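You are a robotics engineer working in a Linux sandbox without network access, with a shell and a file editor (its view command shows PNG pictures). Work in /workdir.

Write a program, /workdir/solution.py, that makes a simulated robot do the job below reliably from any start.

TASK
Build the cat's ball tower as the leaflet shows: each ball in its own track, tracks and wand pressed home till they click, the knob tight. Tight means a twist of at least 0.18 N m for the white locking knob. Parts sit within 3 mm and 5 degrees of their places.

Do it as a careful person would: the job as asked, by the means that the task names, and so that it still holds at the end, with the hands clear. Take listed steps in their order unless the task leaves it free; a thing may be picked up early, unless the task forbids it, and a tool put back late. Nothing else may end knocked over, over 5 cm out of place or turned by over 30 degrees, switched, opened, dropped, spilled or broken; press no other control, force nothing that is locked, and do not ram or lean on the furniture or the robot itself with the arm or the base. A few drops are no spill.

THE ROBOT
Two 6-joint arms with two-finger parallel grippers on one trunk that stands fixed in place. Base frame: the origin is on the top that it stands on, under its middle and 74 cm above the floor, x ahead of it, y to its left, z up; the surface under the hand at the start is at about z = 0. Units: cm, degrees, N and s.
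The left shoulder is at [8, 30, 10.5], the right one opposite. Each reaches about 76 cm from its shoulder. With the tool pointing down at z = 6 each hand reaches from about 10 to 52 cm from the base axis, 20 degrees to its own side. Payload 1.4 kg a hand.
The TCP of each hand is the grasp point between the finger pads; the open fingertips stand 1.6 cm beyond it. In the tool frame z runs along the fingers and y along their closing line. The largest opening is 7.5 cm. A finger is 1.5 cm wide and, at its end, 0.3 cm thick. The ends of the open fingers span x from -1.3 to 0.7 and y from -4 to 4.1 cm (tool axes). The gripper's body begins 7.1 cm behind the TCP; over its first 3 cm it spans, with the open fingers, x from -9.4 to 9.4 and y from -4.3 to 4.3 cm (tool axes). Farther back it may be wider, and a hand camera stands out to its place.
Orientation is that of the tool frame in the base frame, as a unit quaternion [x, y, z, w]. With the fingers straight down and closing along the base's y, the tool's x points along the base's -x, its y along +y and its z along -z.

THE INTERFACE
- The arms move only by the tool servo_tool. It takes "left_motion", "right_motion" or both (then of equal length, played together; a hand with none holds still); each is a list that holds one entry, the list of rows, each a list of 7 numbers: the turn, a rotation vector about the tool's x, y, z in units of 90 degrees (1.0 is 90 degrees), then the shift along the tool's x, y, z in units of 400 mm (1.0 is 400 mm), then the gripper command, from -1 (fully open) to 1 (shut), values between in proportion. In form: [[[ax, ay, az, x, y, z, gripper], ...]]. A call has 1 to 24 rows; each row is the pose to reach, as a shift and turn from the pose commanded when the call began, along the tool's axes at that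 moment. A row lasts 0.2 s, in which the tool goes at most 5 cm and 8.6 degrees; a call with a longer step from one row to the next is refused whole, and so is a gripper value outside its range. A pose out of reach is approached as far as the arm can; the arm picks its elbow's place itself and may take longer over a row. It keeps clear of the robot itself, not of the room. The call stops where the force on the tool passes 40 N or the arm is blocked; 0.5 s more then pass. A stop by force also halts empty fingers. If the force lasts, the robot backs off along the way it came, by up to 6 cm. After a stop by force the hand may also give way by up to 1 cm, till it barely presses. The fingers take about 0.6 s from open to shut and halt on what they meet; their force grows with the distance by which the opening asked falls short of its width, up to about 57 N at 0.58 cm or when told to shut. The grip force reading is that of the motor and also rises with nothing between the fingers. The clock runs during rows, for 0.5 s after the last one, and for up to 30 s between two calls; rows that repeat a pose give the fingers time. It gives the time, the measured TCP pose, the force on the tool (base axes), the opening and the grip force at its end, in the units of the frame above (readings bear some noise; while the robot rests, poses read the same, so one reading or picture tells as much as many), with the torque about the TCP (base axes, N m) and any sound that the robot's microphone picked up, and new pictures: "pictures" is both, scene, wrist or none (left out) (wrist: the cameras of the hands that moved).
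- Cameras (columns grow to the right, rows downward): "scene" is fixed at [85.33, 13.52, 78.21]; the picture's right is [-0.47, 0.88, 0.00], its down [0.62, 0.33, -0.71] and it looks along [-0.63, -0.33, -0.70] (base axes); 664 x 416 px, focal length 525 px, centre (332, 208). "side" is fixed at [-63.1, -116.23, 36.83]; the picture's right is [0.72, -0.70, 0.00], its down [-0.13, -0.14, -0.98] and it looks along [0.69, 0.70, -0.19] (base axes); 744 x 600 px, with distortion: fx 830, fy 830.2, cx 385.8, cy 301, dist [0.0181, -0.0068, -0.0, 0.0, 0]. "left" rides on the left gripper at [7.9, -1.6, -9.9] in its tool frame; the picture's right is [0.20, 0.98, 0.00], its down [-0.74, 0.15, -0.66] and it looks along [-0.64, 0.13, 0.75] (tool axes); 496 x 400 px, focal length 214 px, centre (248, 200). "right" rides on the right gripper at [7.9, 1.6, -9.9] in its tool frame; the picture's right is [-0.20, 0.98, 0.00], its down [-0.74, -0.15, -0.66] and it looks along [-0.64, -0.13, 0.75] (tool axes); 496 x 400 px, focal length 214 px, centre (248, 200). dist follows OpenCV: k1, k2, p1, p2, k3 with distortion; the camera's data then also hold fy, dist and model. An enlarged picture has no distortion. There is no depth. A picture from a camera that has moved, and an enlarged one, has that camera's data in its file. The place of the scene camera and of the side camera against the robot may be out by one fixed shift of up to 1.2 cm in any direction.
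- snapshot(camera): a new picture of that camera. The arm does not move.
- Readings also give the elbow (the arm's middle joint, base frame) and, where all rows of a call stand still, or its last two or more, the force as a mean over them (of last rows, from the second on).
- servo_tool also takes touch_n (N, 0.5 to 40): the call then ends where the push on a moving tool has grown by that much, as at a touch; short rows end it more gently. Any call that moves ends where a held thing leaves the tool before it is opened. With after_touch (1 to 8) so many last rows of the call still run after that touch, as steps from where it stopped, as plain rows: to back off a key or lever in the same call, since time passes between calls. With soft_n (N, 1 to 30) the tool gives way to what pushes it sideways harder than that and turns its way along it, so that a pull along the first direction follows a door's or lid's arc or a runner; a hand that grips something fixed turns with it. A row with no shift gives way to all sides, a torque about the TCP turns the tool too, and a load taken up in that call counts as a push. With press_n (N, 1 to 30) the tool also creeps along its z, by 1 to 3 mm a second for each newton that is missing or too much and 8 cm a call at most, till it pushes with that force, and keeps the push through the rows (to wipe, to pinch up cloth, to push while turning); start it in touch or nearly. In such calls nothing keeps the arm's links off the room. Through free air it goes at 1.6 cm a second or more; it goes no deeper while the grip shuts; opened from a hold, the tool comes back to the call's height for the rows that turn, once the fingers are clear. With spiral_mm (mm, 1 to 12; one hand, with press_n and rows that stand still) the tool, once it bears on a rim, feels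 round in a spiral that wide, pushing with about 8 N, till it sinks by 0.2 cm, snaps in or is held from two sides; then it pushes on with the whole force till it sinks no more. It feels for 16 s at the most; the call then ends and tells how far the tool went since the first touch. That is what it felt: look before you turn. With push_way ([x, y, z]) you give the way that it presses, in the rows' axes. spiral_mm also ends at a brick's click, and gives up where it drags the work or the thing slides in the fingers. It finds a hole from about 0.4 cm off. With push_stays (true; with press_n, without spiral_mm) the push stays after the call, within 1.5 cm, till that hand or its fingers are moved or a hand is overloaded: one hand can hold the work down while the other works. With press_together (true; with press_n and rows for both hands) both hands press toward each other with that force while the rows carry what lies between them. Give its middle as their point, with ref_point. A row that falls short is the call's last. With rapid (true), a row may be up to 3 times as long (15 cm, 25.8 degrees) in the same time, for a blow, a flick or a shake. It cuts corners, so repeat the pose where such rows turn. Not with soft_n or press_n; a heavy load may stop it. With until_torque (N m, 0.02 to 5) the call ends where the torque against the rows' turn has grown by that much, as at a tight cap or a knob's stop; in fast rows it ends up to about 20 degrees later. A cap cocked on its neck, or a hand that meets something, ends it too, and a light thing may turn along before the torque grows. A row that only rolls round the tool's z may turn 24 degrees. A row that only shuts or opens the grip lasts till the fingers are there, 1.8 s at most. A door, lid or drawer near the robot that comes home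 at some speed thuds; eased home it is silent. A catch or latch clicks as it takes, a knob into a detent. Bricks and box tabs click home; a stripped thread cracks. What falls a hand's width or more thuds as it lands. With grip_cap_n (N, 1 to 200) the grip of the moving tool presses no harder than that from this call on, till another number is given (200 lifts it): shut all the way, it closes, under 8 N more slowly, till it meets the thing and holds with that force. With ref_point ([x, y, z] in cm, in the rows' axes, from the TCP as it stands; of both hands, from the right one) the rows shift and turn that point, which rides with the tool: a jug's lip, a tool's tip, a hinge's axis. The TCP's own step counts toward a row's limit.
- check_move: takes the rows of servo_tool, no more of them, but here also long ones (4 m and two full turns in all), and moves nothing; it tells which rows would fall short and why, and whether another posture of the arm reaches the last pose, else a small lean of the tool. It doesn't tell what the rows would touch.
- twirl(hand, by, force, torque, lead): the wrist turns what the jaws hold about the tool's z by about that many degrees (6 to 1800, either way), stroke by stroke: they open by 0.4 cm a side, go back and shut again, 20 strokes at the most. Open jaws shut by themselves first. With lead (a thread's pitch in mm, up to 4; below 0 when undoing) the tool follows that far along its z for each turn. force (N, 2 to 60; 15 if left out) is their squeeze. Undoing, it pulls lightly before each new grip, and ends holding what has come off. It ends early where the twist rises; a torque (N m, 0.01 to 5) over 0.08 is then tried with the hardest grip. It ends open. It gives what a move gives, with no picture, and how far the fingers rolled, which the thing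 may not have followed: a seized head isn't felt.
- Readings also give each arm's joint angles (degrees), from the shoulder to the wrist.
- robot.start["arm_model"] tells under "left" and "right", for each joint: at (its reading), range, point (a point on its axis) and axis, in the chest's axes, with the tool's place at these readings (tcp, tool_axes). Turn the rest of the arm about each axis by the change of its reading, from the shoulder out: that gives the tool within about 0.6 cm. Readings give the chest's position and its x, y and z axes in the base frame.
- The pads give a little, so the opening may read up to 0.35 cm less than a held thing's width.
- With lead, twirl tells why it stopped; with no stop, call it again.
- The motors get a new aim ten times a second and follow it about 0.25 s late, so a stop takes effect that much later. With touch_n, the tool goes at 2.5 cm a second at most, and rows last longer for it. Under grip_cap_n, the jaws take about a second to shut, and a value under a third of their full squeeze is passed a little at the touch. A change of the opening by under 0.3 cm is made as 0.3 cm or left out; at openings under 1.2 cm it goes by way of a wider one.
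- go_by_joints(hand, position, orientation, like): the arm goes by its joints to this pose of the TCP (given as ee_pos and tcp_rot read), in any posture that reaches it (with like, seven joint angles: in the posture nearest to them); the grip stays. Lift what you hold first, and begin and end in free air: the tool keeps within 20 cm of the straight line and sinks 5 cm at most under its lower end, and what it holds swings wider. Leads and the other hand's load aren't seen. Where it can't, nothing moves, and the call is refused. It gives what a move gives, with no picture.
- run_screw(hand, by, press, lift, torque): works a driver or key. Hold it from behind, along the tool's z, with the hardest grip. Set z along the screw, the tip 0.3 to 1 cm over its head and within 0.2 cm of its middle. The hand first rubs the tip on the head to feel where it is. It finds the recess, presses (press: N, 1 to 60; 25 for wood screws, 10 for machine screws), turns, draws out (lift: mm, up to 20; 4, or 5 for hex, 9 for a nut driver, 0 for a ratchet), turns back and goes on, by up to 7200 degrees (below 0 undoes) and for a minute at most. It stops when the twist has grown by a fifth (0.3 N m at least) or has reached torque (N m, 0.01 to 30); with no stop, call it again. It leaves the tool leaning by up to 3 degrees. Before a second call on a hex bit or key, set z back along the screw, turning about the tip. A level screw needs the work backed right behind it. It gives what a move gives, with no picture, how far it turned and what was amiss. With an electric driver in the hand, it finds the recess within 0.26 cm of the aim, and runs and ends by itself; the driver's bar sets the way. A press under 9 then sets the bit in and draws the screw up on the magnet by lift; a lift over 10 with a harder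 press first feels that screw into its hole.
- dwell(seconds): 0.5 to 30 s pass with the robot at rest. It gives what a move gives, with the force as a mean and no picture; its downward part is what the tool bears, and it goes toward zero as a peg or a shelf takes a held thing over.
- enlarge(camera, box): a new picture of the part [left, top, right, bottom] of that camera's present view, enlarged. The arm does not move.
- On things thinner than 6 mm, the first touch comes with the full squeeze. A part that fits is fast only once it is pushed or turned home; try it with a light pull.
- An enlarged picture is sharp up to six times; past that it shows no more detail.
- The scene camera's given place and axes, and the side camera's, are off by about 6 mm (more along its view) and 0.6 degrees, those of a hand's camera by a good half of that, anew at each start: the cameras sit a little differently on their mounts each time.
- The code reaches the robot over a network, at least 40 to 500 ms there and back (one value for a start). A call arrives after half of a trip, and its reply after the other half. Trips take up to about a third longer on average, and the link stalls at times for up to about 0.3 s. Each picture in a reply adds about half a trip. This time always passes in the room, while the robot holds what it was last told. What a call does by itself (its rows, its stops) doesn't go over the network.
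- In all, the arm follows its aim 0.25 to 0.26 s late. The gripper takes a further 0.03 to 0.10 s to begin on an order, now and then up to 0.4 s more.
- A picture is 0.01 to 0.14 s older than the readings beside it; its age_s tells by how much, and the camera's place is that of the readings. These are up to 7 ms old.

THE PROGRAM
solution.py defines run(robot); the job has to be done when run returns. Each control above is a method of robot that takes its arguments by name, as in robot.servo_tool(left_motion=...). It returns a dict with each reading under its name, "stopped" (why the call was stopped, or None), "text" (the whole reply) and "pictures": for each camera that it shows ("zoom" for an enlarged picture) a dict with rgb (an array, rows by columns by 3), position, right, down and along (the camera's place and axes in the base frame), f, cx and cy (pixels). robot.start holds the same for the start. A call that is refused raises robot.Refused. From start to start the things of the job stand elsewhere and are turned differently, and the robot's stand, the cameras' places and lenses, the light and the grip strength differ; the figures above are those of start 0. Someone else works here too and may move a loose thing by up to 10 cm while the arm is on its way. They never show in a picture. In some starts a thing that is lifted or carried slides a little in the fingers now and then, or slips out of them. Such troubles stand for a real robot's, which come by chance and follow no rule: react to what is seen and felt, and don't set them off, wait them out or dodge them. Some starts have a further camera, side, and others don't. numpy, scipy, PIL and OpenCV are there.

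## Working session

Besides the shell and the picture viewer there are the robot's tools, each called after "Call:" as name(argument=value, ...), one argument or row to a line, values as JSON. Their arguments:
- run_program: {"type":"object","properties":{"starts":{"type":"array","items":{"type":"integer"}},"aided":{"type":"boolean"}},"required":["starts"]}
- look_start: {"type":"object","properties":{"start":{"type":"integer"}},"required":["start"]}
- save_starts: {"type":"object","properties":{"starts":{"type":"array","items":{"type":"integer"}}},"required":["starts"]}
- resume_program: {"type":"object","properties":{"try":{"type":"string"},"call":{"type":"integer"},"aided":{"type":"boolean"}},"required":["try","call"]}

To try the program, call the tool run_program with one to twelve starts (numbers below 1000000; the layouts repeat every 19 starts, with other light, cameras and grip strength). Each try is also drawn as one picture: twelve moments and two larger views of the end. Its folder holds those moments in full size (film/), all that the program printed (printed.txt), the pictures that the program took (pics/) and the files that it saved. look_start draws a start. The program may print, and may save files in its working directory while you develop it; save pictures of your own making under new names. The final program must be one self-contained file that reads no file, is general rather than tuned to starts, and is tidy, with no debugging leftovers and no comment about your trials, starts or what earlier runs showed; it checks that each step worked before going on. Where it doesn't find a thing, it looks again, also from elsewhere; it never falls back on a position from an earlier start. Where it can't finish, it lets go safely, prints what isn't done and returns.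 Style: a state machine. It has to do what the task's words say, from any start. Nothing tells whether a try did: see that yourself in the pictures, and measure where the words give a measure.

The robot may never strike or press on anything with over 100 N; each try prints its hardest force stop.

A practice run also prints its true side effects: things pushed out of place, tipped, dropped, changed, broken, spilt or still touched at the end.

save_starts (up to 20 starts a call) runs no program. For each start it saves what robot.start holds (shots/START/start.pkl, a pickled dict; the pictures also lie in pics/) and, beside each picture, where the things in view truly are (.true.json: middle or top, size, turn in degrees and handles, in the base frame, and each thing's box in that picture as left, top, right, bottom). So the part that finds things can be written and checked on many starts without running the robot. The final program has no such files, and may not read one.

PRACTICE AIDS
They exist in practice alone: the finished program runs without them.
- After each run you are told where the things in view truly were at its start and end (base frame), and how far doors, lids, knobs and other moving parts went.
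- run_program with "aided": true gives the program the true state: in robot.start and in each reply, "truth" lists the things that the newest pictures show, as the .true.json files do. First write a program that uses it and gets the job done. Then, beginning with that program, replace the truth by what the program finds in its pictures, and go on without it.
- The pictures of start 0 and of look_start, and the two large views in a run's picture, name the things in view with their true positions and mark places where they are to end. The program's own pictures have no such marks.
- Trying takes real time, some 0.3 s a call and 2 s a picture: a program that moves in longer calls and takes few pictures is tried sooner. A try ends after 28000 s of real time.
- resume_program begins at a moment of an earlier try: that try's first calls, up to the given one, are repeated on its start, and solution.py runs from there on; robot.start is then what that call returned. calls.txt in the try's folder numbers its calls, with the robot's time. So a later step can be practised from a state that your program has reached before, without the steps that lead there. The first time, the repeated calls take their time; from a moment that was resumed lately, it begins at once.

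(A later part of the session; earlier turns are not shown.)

View /tmp/a.png

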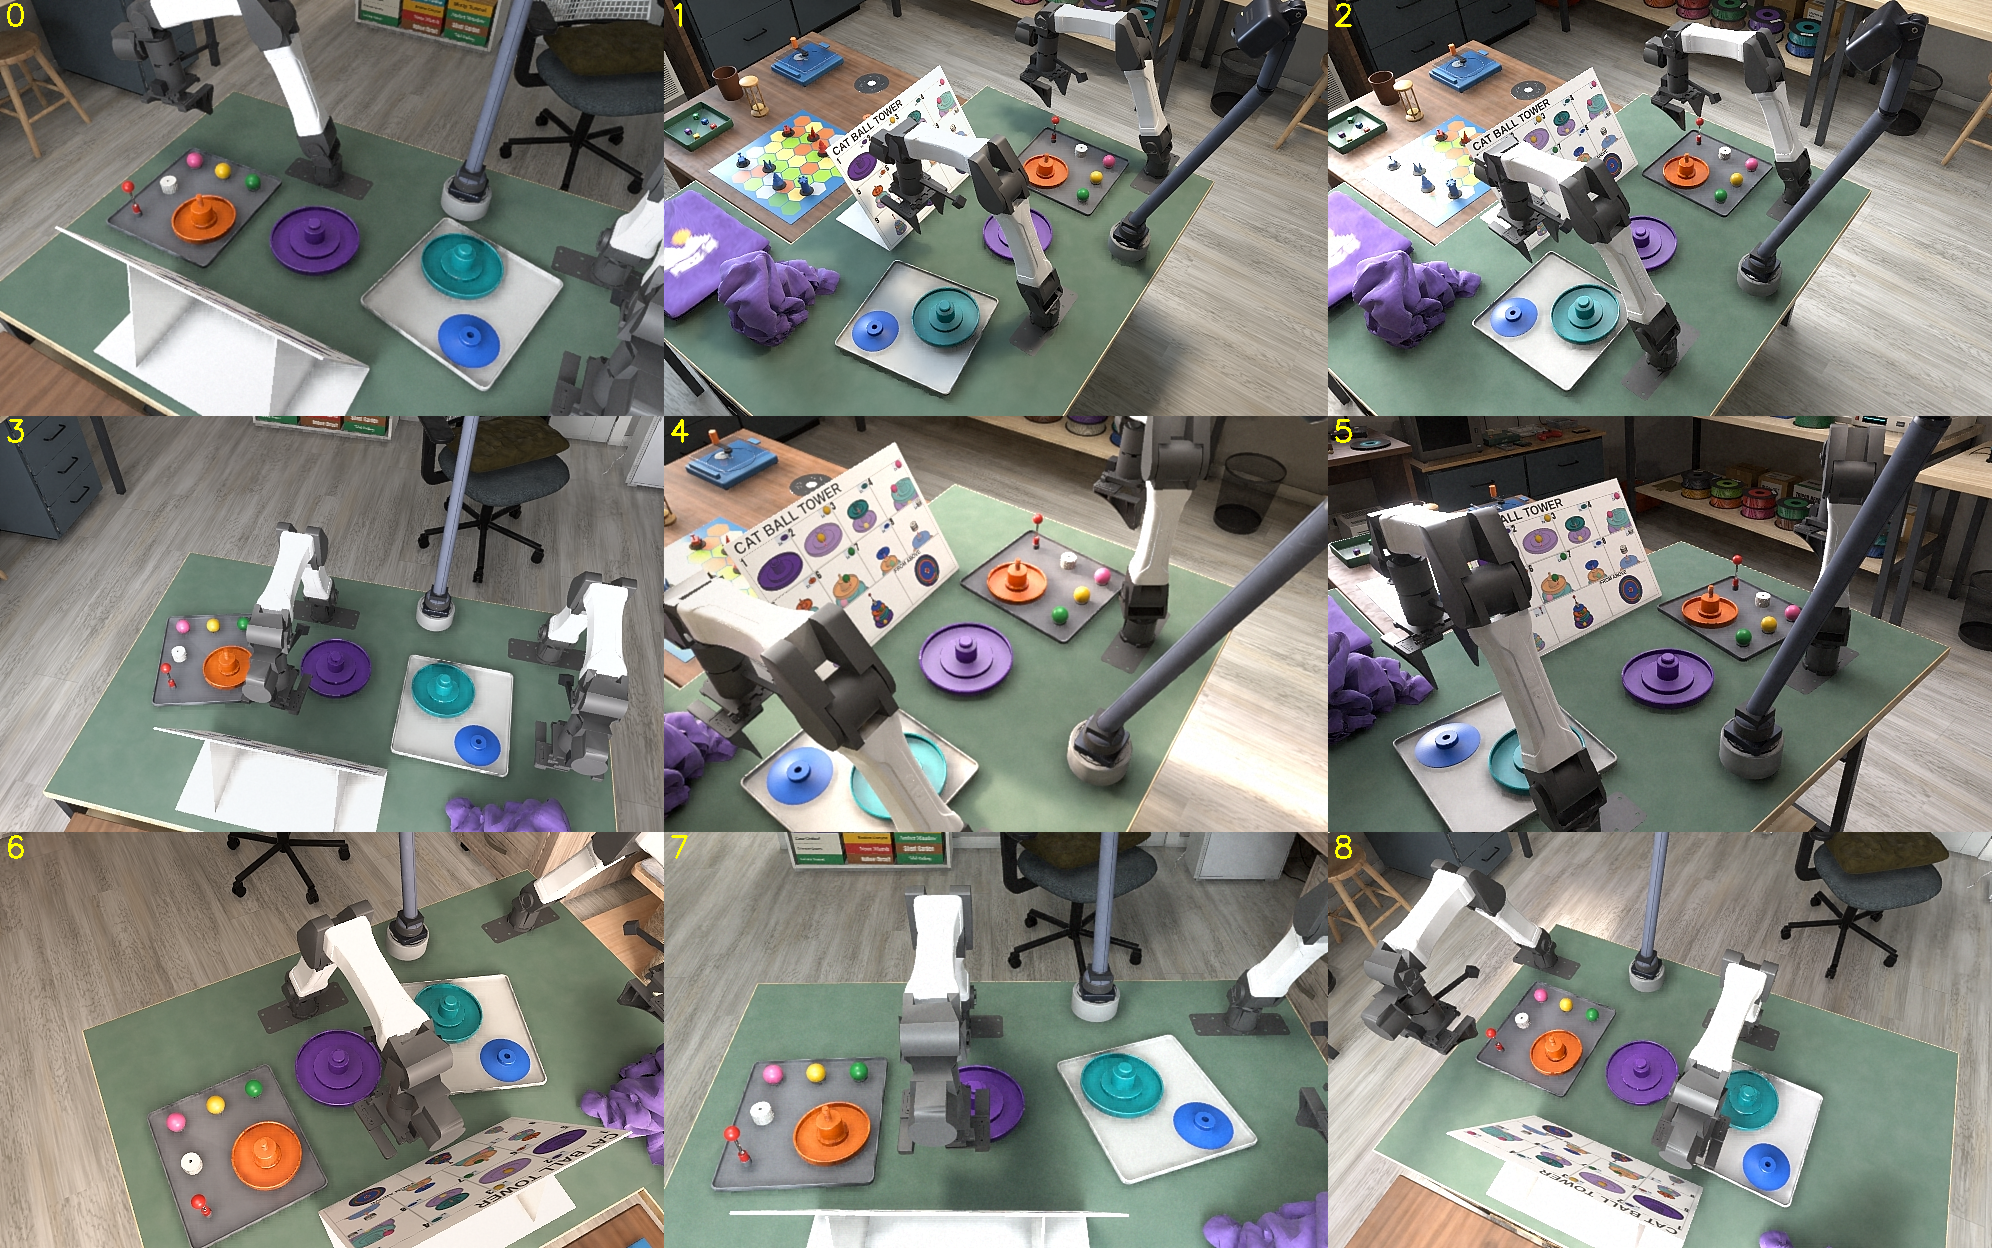

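View /tmp/b.png

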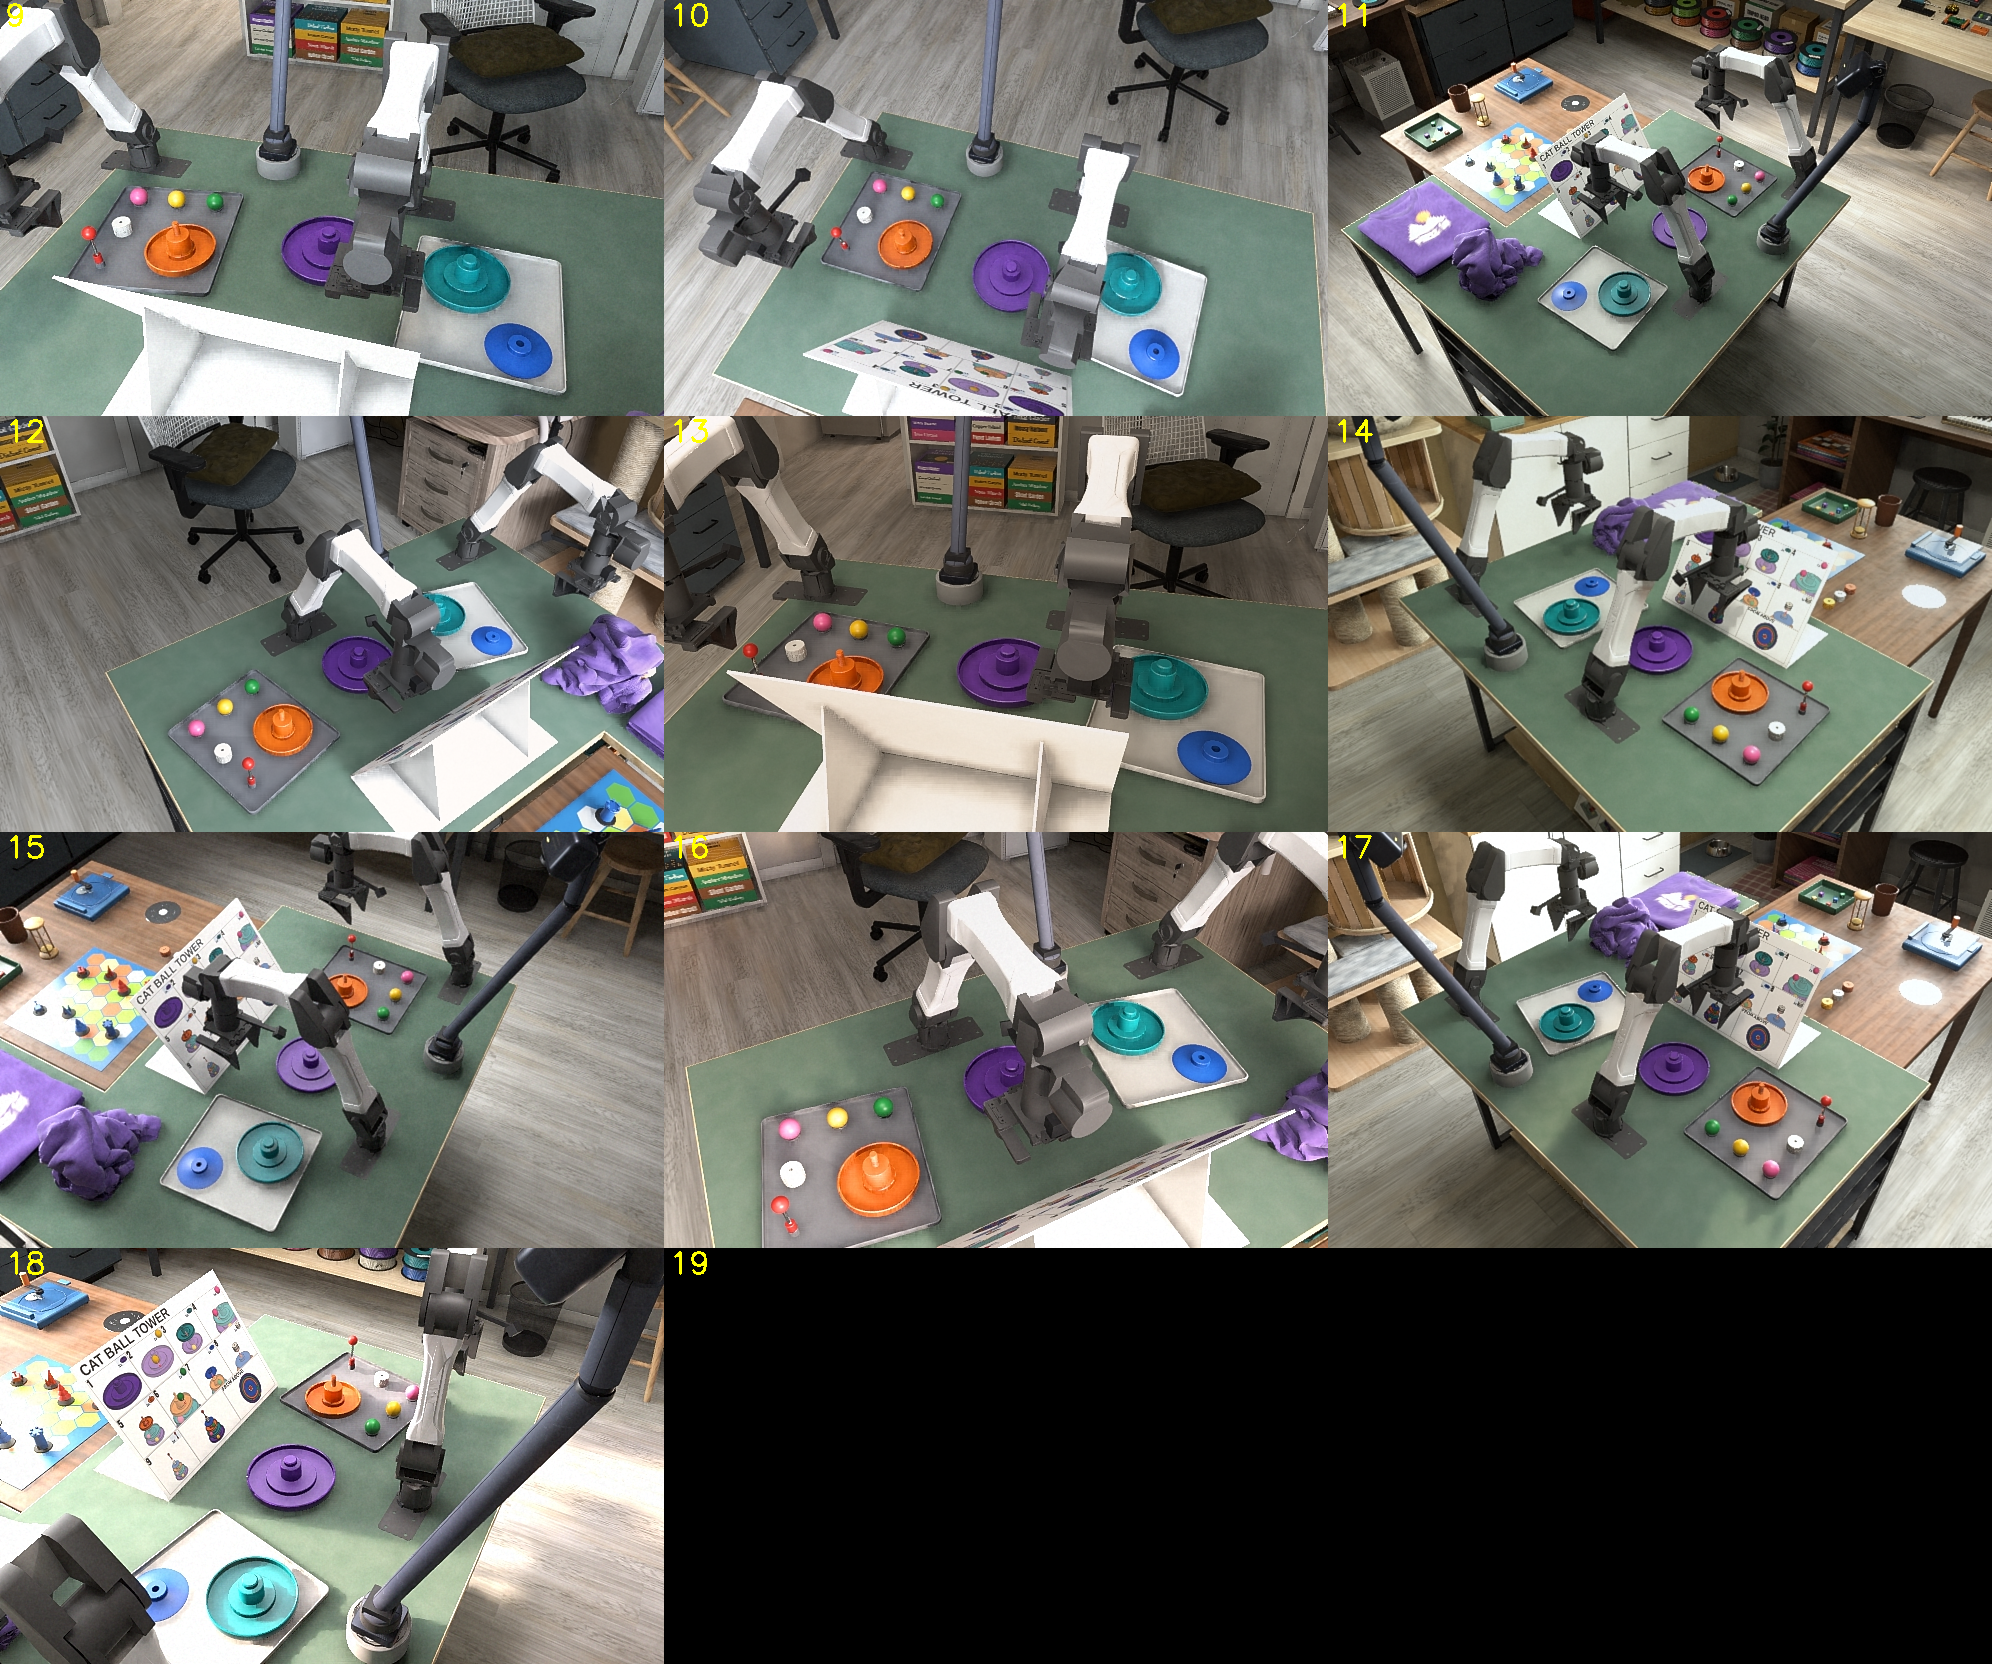

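```bash
cd /workdir; cat > solution.py <<'EOF'
import numpy as np
def run(robot):
    t=robot.start['truth']
    print(t)
    r=robot.enlarge(camera='scene',box=[60,20,290,260])
    print(r['text'])
    print({k:v for k,v in r['pictures']['zoom'].items() if k!='rgb'}, r['pictures']['zoom']['rgb'].shape)
    for b in ([70,70,170,170],[140,40,240,140],[90,140,200,250],[170,90,280,190]):
        robot.enlarge(camera='scene',box=b)
    for b in ([240,185,345,275],[295,115,375,185],[330,80,380,130],[360,110,410,150],[195,300,310,400],[130,310,200,380]):
        robot.enlarge(camera='scene',box=b)
    robot.snapshot(camera='side')
EOF
```

```text
(no output)
```

Call:
run_program(
  starts=[18],
  aided=true,
)

```text
start 18: the program ran to its end; ended at 6 s after 12 calls; force stops 0; side effects: none; picture: runs/002_start18/film.png
truly, at the start (base frame, cm): purple track foot middle [29.8, -23.1, 3.0], turned 140.0 degrees; yellow track ball middle [19.9, -51.5, 2.2], turned -101.0 degrees; pink track ball middle [18.4, -59.4, 2.2], turned -101.0 degrees; green track ball middle [21.5, -43.7, 2.2], turned -101.0 degrees; blue track cover middle [35.5, 10.8, 1.3], turned -101.0 degrees; teal track middle [21.1, 3.9, 3.2], turned -101.0 degrees; orange track middle [34.1, -49.2, 4.1], turned -101.0 degrees; white locking knob middle [27.2, -61.1, 1.7], turned -101.0 degrees; red teaser wand middle [36.4, -63.5, 5.2], turned -101.0 degrees; purple t-shirt middle [59.2, 23.8, 4.4], its own corners (two of the hem, then the upper outer ends) [[49.8, 23.0, 0.3], [60.2, 25.6, 0.2], [51.1, 10.9, 1.2], [52.3, 29.7, 0.1]], the middle of its top edge [70.2, 20.6, 0.5], 12% lying open; grey ball tray middle [29.2, -53.4, 0.9], turned -101.0 degrees; white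 track tray middle [26.7, 6.4, 0.6], turned -101.0 degrees
truly, at the end (base frame, cm): purple track foot middle [29.8, -23.1, 3.0], turned 140.0 degrees; yellow track ball middle [19.9, -51.5, 2.2], turned -101.0 degrees; pink track ball middle [18.4, -59.4, 2.2], turned -101.0 degrees; green track ball middle [21.5, -43.7, 2.2], turned -101.0 degrees; blue track cover middle [35.5, 10.8, 1.3], turned -101.0 degrees; teal track middle [21.1, 3.9, 3.2], turned -101.0 degrees; orange track middle [34.1, -49.2, 4.1], turned -101.0 degrees; white locking knob middle [27.2, -61.1, 1.7], turned -101.0 degrees; red teaser wand middle [36.4, -63.5, 5.2], turned -101.0 degrees; purple t-shirt middle [59.2, 23.8, 4.4], its own corners (two of the hem, then the upper outer ends) [[49.8, 23.0, 0.3], [60.2, 25.6, 0.2], [51.1, 10.9, 1.2], [52.3, 29.7, 0.1]], the middle of its top edge [70.2, 20.6, 0.5], 12% lying open; grey ball tray middle [29.2, -53.4, 0.9], turned -101.0 degrees; white track tray middle [26.7, 6.4, 0.6], turned -101.0 degrees
[{'name': 'purple track foot', 'centre': [29.8, -23.1, 3.0], 'size': [17.7, 17.7, 5.9], 'yaw': 140.0, 'tilt': 0, 'foot_top_z': [0.0, 5.9]}, {'name': 'yellow track ball', 'centre': [19.9, -51.5, 2.2], 'size': [3.5, 3.5, 3.5], 'yaw': -101.0, 'tilt': 0, 'foot_top_z': [0.4, 3.9]}, {'name': 'pink track ball', 'centre': [18.4, -59.4, 2.2], 'size': [3.5, 3.5, 3.5], 'yaw': -101.0, 'tilt': 0, 'foot_top_z': [0.4, 3.9]}, {'name': 'green track ball', 'centre': [21.5, -43.7, 2.2], 'size': [3.5, 3.5, 3.5], 'yaw': -101.0, 'tilt': 0, 'foot_top_z': [0.4, 3.9]}, {'name': 'blue track cover', 'centre': [35.5, 10.8, 1.3], 'size': [10.4, 10.4, 1.8], 'yaw': -101.0, 'tilt': 0, 'foot_top_z': [0.4, 2.2]}, {'name': 'teal track', 'centre': [21.1, 3.9, 3.2], 'size':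 [15.3, 15.3, 5.6], 'yaw': -101.0, 'tilt': 0, 'foot_top_z': [0.4, 6.0]}, {'name': 'orange track', 'centre': [34.1, -49.2, 4.1], 'size': [12.9, 12.9, 7.4], 'yaw': -101.0, 'tilt': 0, 'foot_top_z': [0.4, 7.8]}, {'name': 'white locking knob', 'centre': [27.2, -61.1, 1.7], 'size': [3.4, 3.4, 2.5], 'yaw': -101.0, 'tilt': 0, 'foot_top_z': [0.4, 2.9]}, {'name': 'red teaser wand', 'centre': [36.4, -63.5, 5.2], 'size': [2.4, 2.4, 9.0], 'yaw': -101.0, 'tilt': 0, 'foot_top_z': [0.7, 9.7]}, {'name': 'purple t-shirt', 'centre': [59.2, 23.8, 4.4], 'corners': [[65.5, 31.3, 6.1], [50.2, 30.9, 0.3], [52.7, 9.0, 0.7], [67.6, 13.7, 0.2]], 'top_z': 14.4, 'own_corners': [[49.8, 23.0, 0.3], [60.2, 25.6, 0.2], [51.1, 10.9, 1.2], [52.3, 29.7, 0.1]], 'lies_open': 0.12, 'neck': [70.2, 20.6, 0.5]}, {'name': 'grey ball tray', 'centre': [29.2, -53.4, 0.9], 'size': [26.0, 28.5, 1.7], 'yaw': -101.0, 'tilt': 0, 'foot_top_z': [0.0, 1.7]}, {'name': 'white track tray', 'centre': [26.7, 6.4, 0.6], 'size': [26.0, 28.5, 1.2], 'yaw': -101.0, 'tilt': 0, 'foot_top_z': [0.0, 1.2]}]
1.73 times; it has an f, cx and cy of its own
{'position': array([-13.46,  43.43,  82.37]), 'right': array([-0.886 , -0.4637,  0.    ]), 'down': array([-0.3164,  0.6044, -0.7311]), 'along': array([ 0.339 , -0.6478, -0.6822]), 'f': 990.6, 'cx': 575.5, 'cy': 325.9, 'age_s': 0.039} (416, 664, 3)
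```

```bash
cd /workdir; ls runs/002_start18 runs/002_start18/*/; cat runs/002_start18/calls.txt; cat > /workdir/mont.py <<'EOF'
import sys,cv2,numpy as np
# usage: mont.py out cols scale files...
out=sys.argv[1]; cols=int(sys.argv[2]); sc=float(sys.argv[3]); fs=sys.argv[4:]
ims=[cv2.imread(f) for f in fs]
ims=[cv2.resize(m,None,fx=sc,fy=sc,interpolation=cv2.INTER_CUBIC if sc>1 else cv2.INTER_AREA) for m in ims]
H=max(m.shape[0] for m in ims);W=max(m.shape[1] for m in ims)
rows=(len(ims)+cols-1)//cols
o=np.zeros((rows*H,cols*W,3),np.uint8)
for i,(m,f) in enumerate(zip(ims,fs)):
    r,c=divmod(i,cols); o[r*H:r*H+m.shape[0],c*W:c*W+m.shape[1]]=m
    cv2.putText(o,f.split('/')[-1][:-4],(c*W+3,r*H+14),0,0.5,(0,255,255),1)
cv2.imwrite(out,o)
EOF
python3 mont.py /tmp/a.png 3 1 $(ls runs/002_start18/pics/*zoom*.png)
```

```text
runs/002_start18:
calls.txt
film
film.png
pics
printed.txt
solution.py

runs/002_start18/film/:
00_0s.png
01_0s.png
02_0s.png
03_5s.png
04_5s.png
05_5s.png
06_5s.png
07_5s.png
08_5s.png
09_6s.png
10_6s.png
11_6s.png

runs/002_start18/pics/:
000_left.json
000_left.png
000_right.json
000_right.png
000_scene.json
000_scene.png
000_side.json
000_side.png
001_zoom.json
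001_zoom.png
002_zoom.json
002_zoom.png
003_zoom.json
003_zoom.png
004_zoom.json
004_zoom.png
005_zoom.json
005_zoom.png
006_zoom.json
006_zoom.png
007_zoom.json
007_zoom.png
008_zoom.json
008_zoom.png
009_zoom.json
009_zoom.png
010_zoom.json
010_zoom.png
011_zoom.json
011_zoom.png
013_side.json
013_side.png
1 0.2 s enlarge
2 0.7 s enlarge
3 1.2 s enlarge
4 1.7 s enlarge
5 2.1 s enlarge
6 2.6 s enlarge
7 3.2 s enlarge
8 3.7 s enlarge
9 4.2 s enlarge
10 4.7 s enlarge
11 5.2 s enlarge
12 5.7 s snapshot
```

View /tmp/a.png

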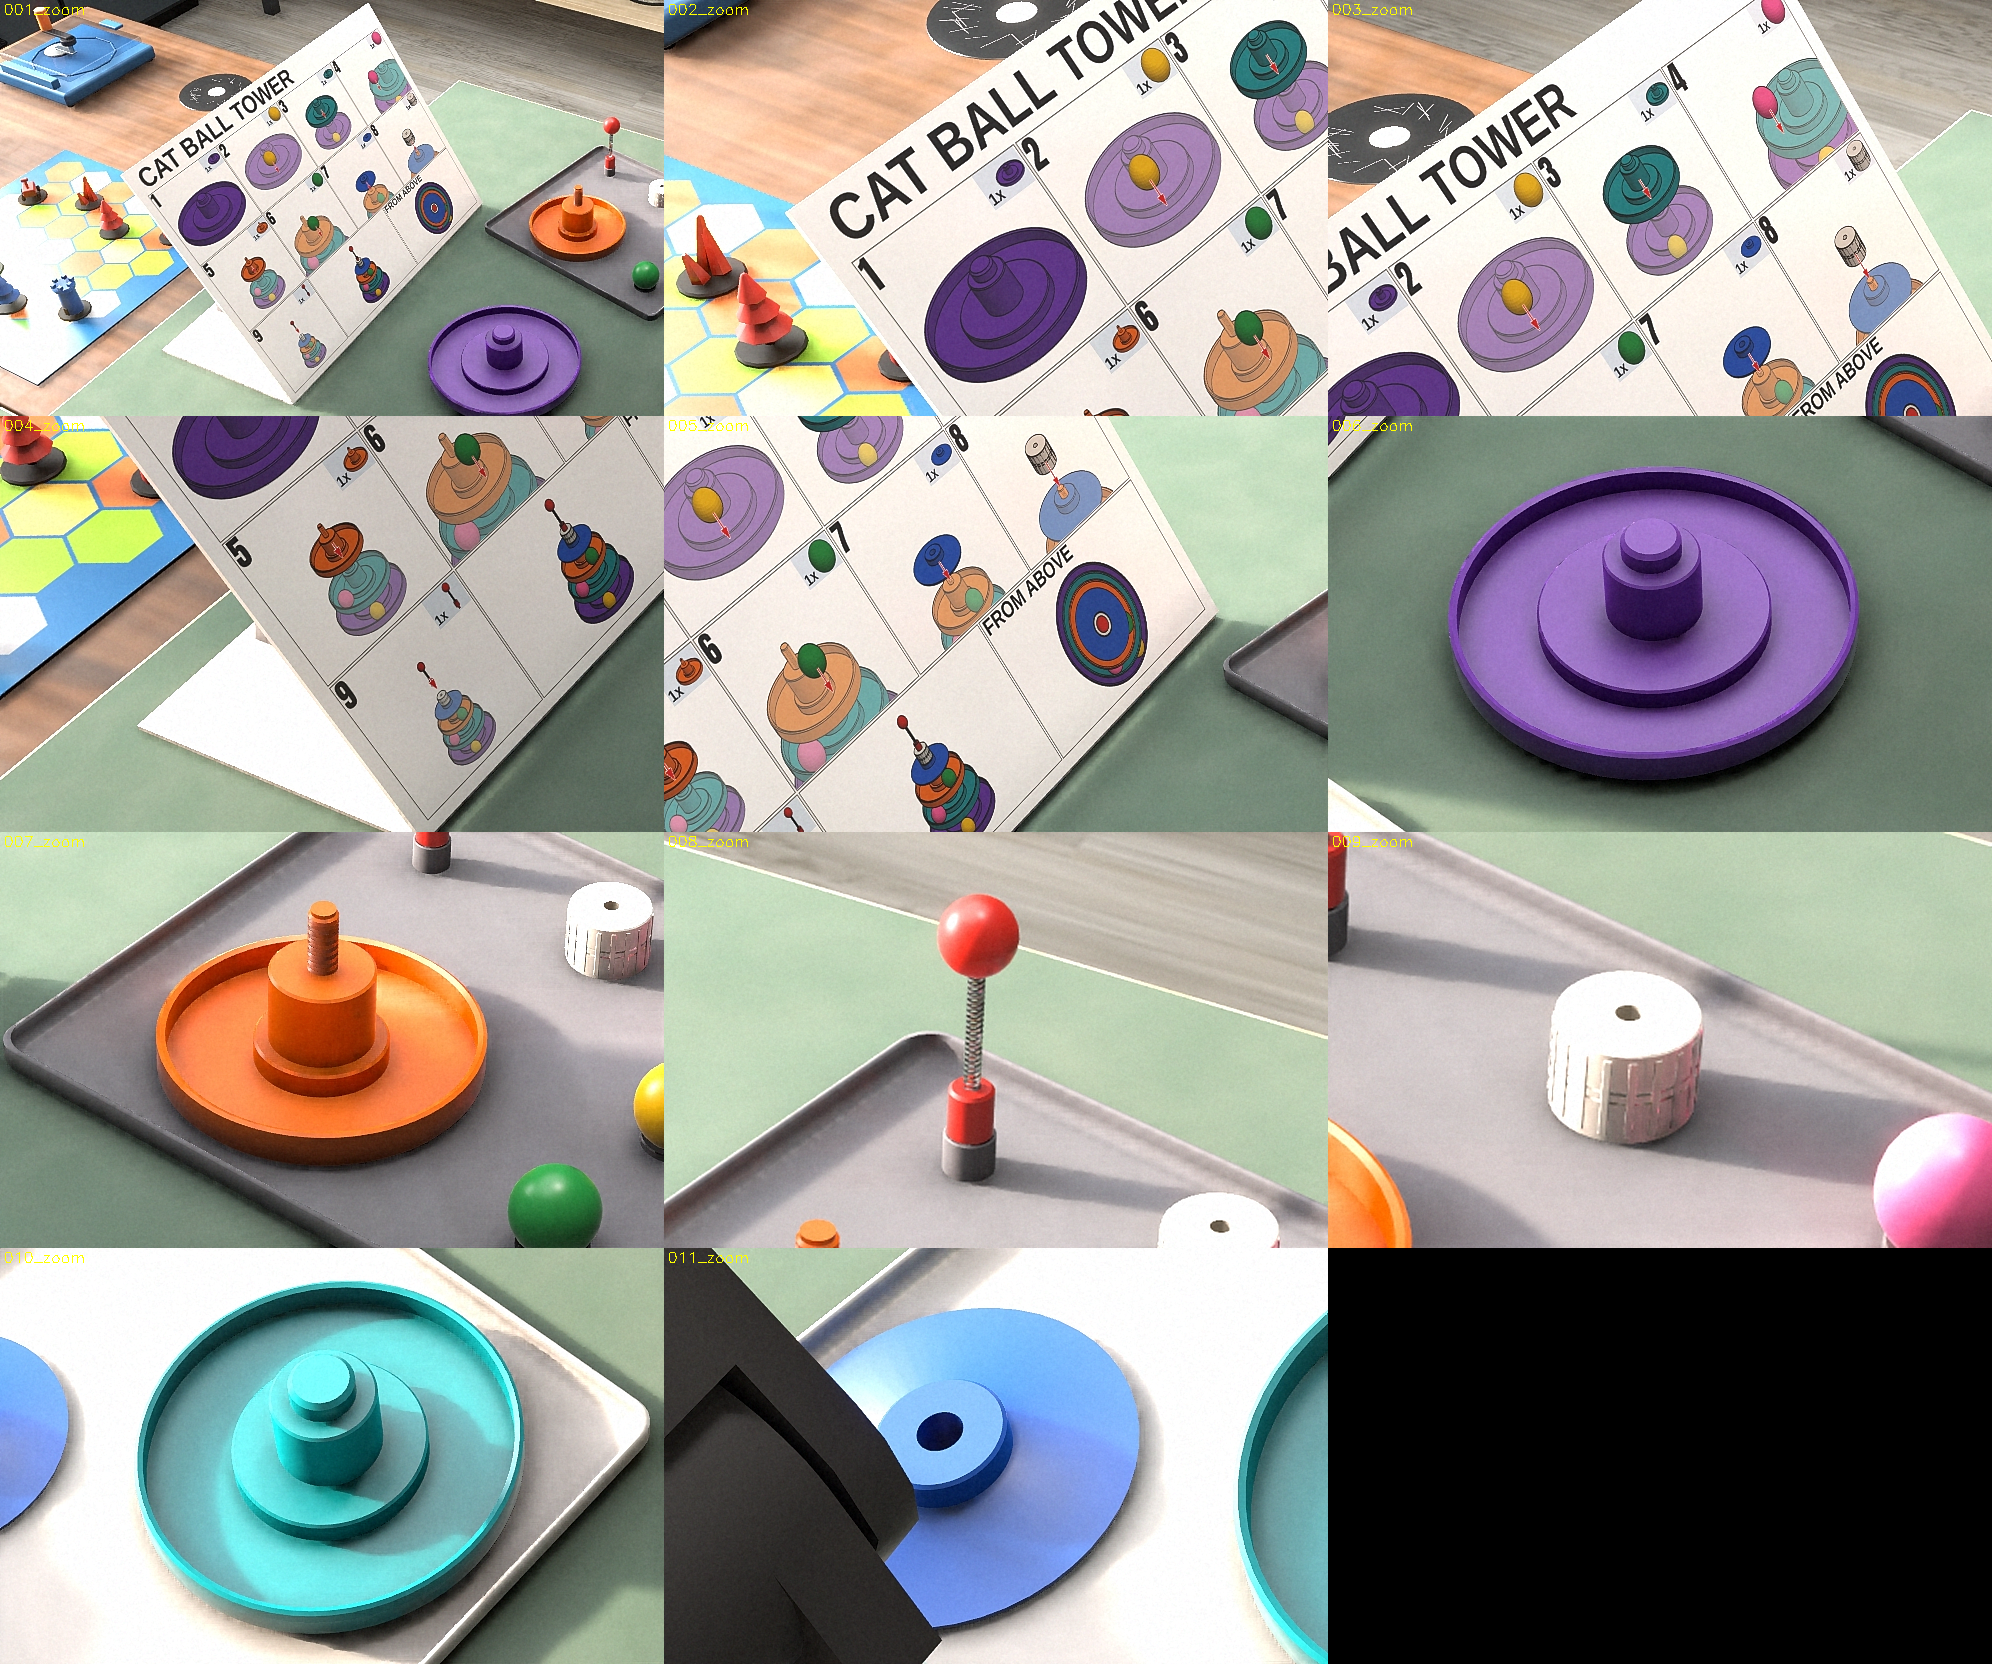

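```bash
mkdir -p /workdir/dev; cd /workdir/dev; cat > util.py <<'EOF'
import json,cv2,numpy as np,pickle
def load(p):
    j=json.load(open(p[:-4]+'.json'))
    j={k:(np.array(v) if isinstance(v,list) else v) for k,v in j.items()}
    j['rgb']=cv2.imread(p)[:,:,::-1].copy()
    return j
def camR(p):
    R=np.array([p['right'],p['down'],p['along']],float).T
    u,_,vt=np.linalg.svd(R); return u@vt
def proj(p,X,R=None,t=None):
    R=camR(p) if R is None else R; t=p['position'] if t is None else t
    c=(np.asarray(X,float)-t)@R
    return np.stack([p['f']*c[...,0]/c[...,2]+p['cx'],p['f']*c[...,1]/c[...,2]+p['cy']],-1)
EOF
cat > geo.py <<'EOF'
from util import *
from scipy.optimize import least_squares
from scipy.ndimage import map_coordinates, gaussian_filter
D='../runs/002_start18/pics/'
def circ(c,r,z,n=120):
    a=np.linspace(0,2*np.pi,n,endpoint=False)
    return np.stack([c[0]+r*np.cos(a),c[1]+r*np.sin(a),np.full(n,z)],-1)
items=[('006',(29.8,-23.1),0,[(8.85,0),(8.85,1.5),(8.55,1.5),(8.55,.3),(4.9,.3),(4.9,1.2),(2,1.2),(2,4.8),(1.2,4.8),(1.2,5.7),(1.0,5.9)],(330,130),(1.0,5.9),(323,120)),
('010',(21.1,3.9),0.4,[(7.65,0),(7.65,1.5),(7.35,1.5),(7.35,.3),(3.7,.3),(3.7,1.2),(2,1.2),(2,4.5),(1.2,4.5),(1.2,5.4),(1.0,5.6)],0,(1,5.6),(321,133)),
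('007',(34.1,-49.2),0.4,[(6.45,0),(6.45,1.5),(6.15,1.5),(6.15,.3),(2.5,.3),(2.5,1.2),(2,1.2),(2,4.5),(.6,4.5),(.6,7.3),(.5,7.4)],0,(1,7.4),(323,77)),
('011',(35.5,10.8),0.4,[(5.2,0),(5.2,.2),(1.8,.9),(1.8,1.8),(.65,1.8)],0,(1,1.8),(276,183)),
('009',(27.2,-61.1),0.4,[(1.7,0),(1.7,2.5),(.26,2.5)],0,(1,2.5),(299,180)),
('008',(36.4,-63.5),0.7,[(.8,-.3),(.8,1),(.7,1),(.7,3),(.25,3),(.25,6.6),(1.2,7.8),(.01,9)],0,(1,7.8),(314,103))]
out=[]
for n,c,z0,prof,_,(r,zt),px in items:
    p=load(D+n+'_zoom.png')
    d=np.array(px)-proj(p,[c[0],c[1],z0+zt]); print(n,d,p['f'])
    im=cv2.resize(p['rgb'],None,fx=1.5,fy=1.5,interpolation=cv2.INTER_CUBIC)
    for r,z in prof:
        for q in proj(p,circ(c,r,z+z0,int(20+r*12)))+d:
            cv2.circle(im,tuple(int(v) for v in (q+.5)*1.5),1,(255,255,0) if n!='009' else (255,0,0),-1)
    out.append(im)
cv2.imwrite('/tmp/a.png',np.vstack([np.hstack(out[i:i+2]) for i in (0,2,4)])[:,:,::-1])
EOF
python3 geo.py
```

```text
006 [-11.86627718 -34.625757  ] 2641.5
010 [-14.92315801 -42.84017418] 2377.3
007 [-12.94022836 -34.0942531 ] 3396.2
011 [-10.49003231 -70.72162677] 3396.2
009 [-26.76594122 -53.51018838] 5943.3
008 [-14.82248172 -42.97655346] 4754.7
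```

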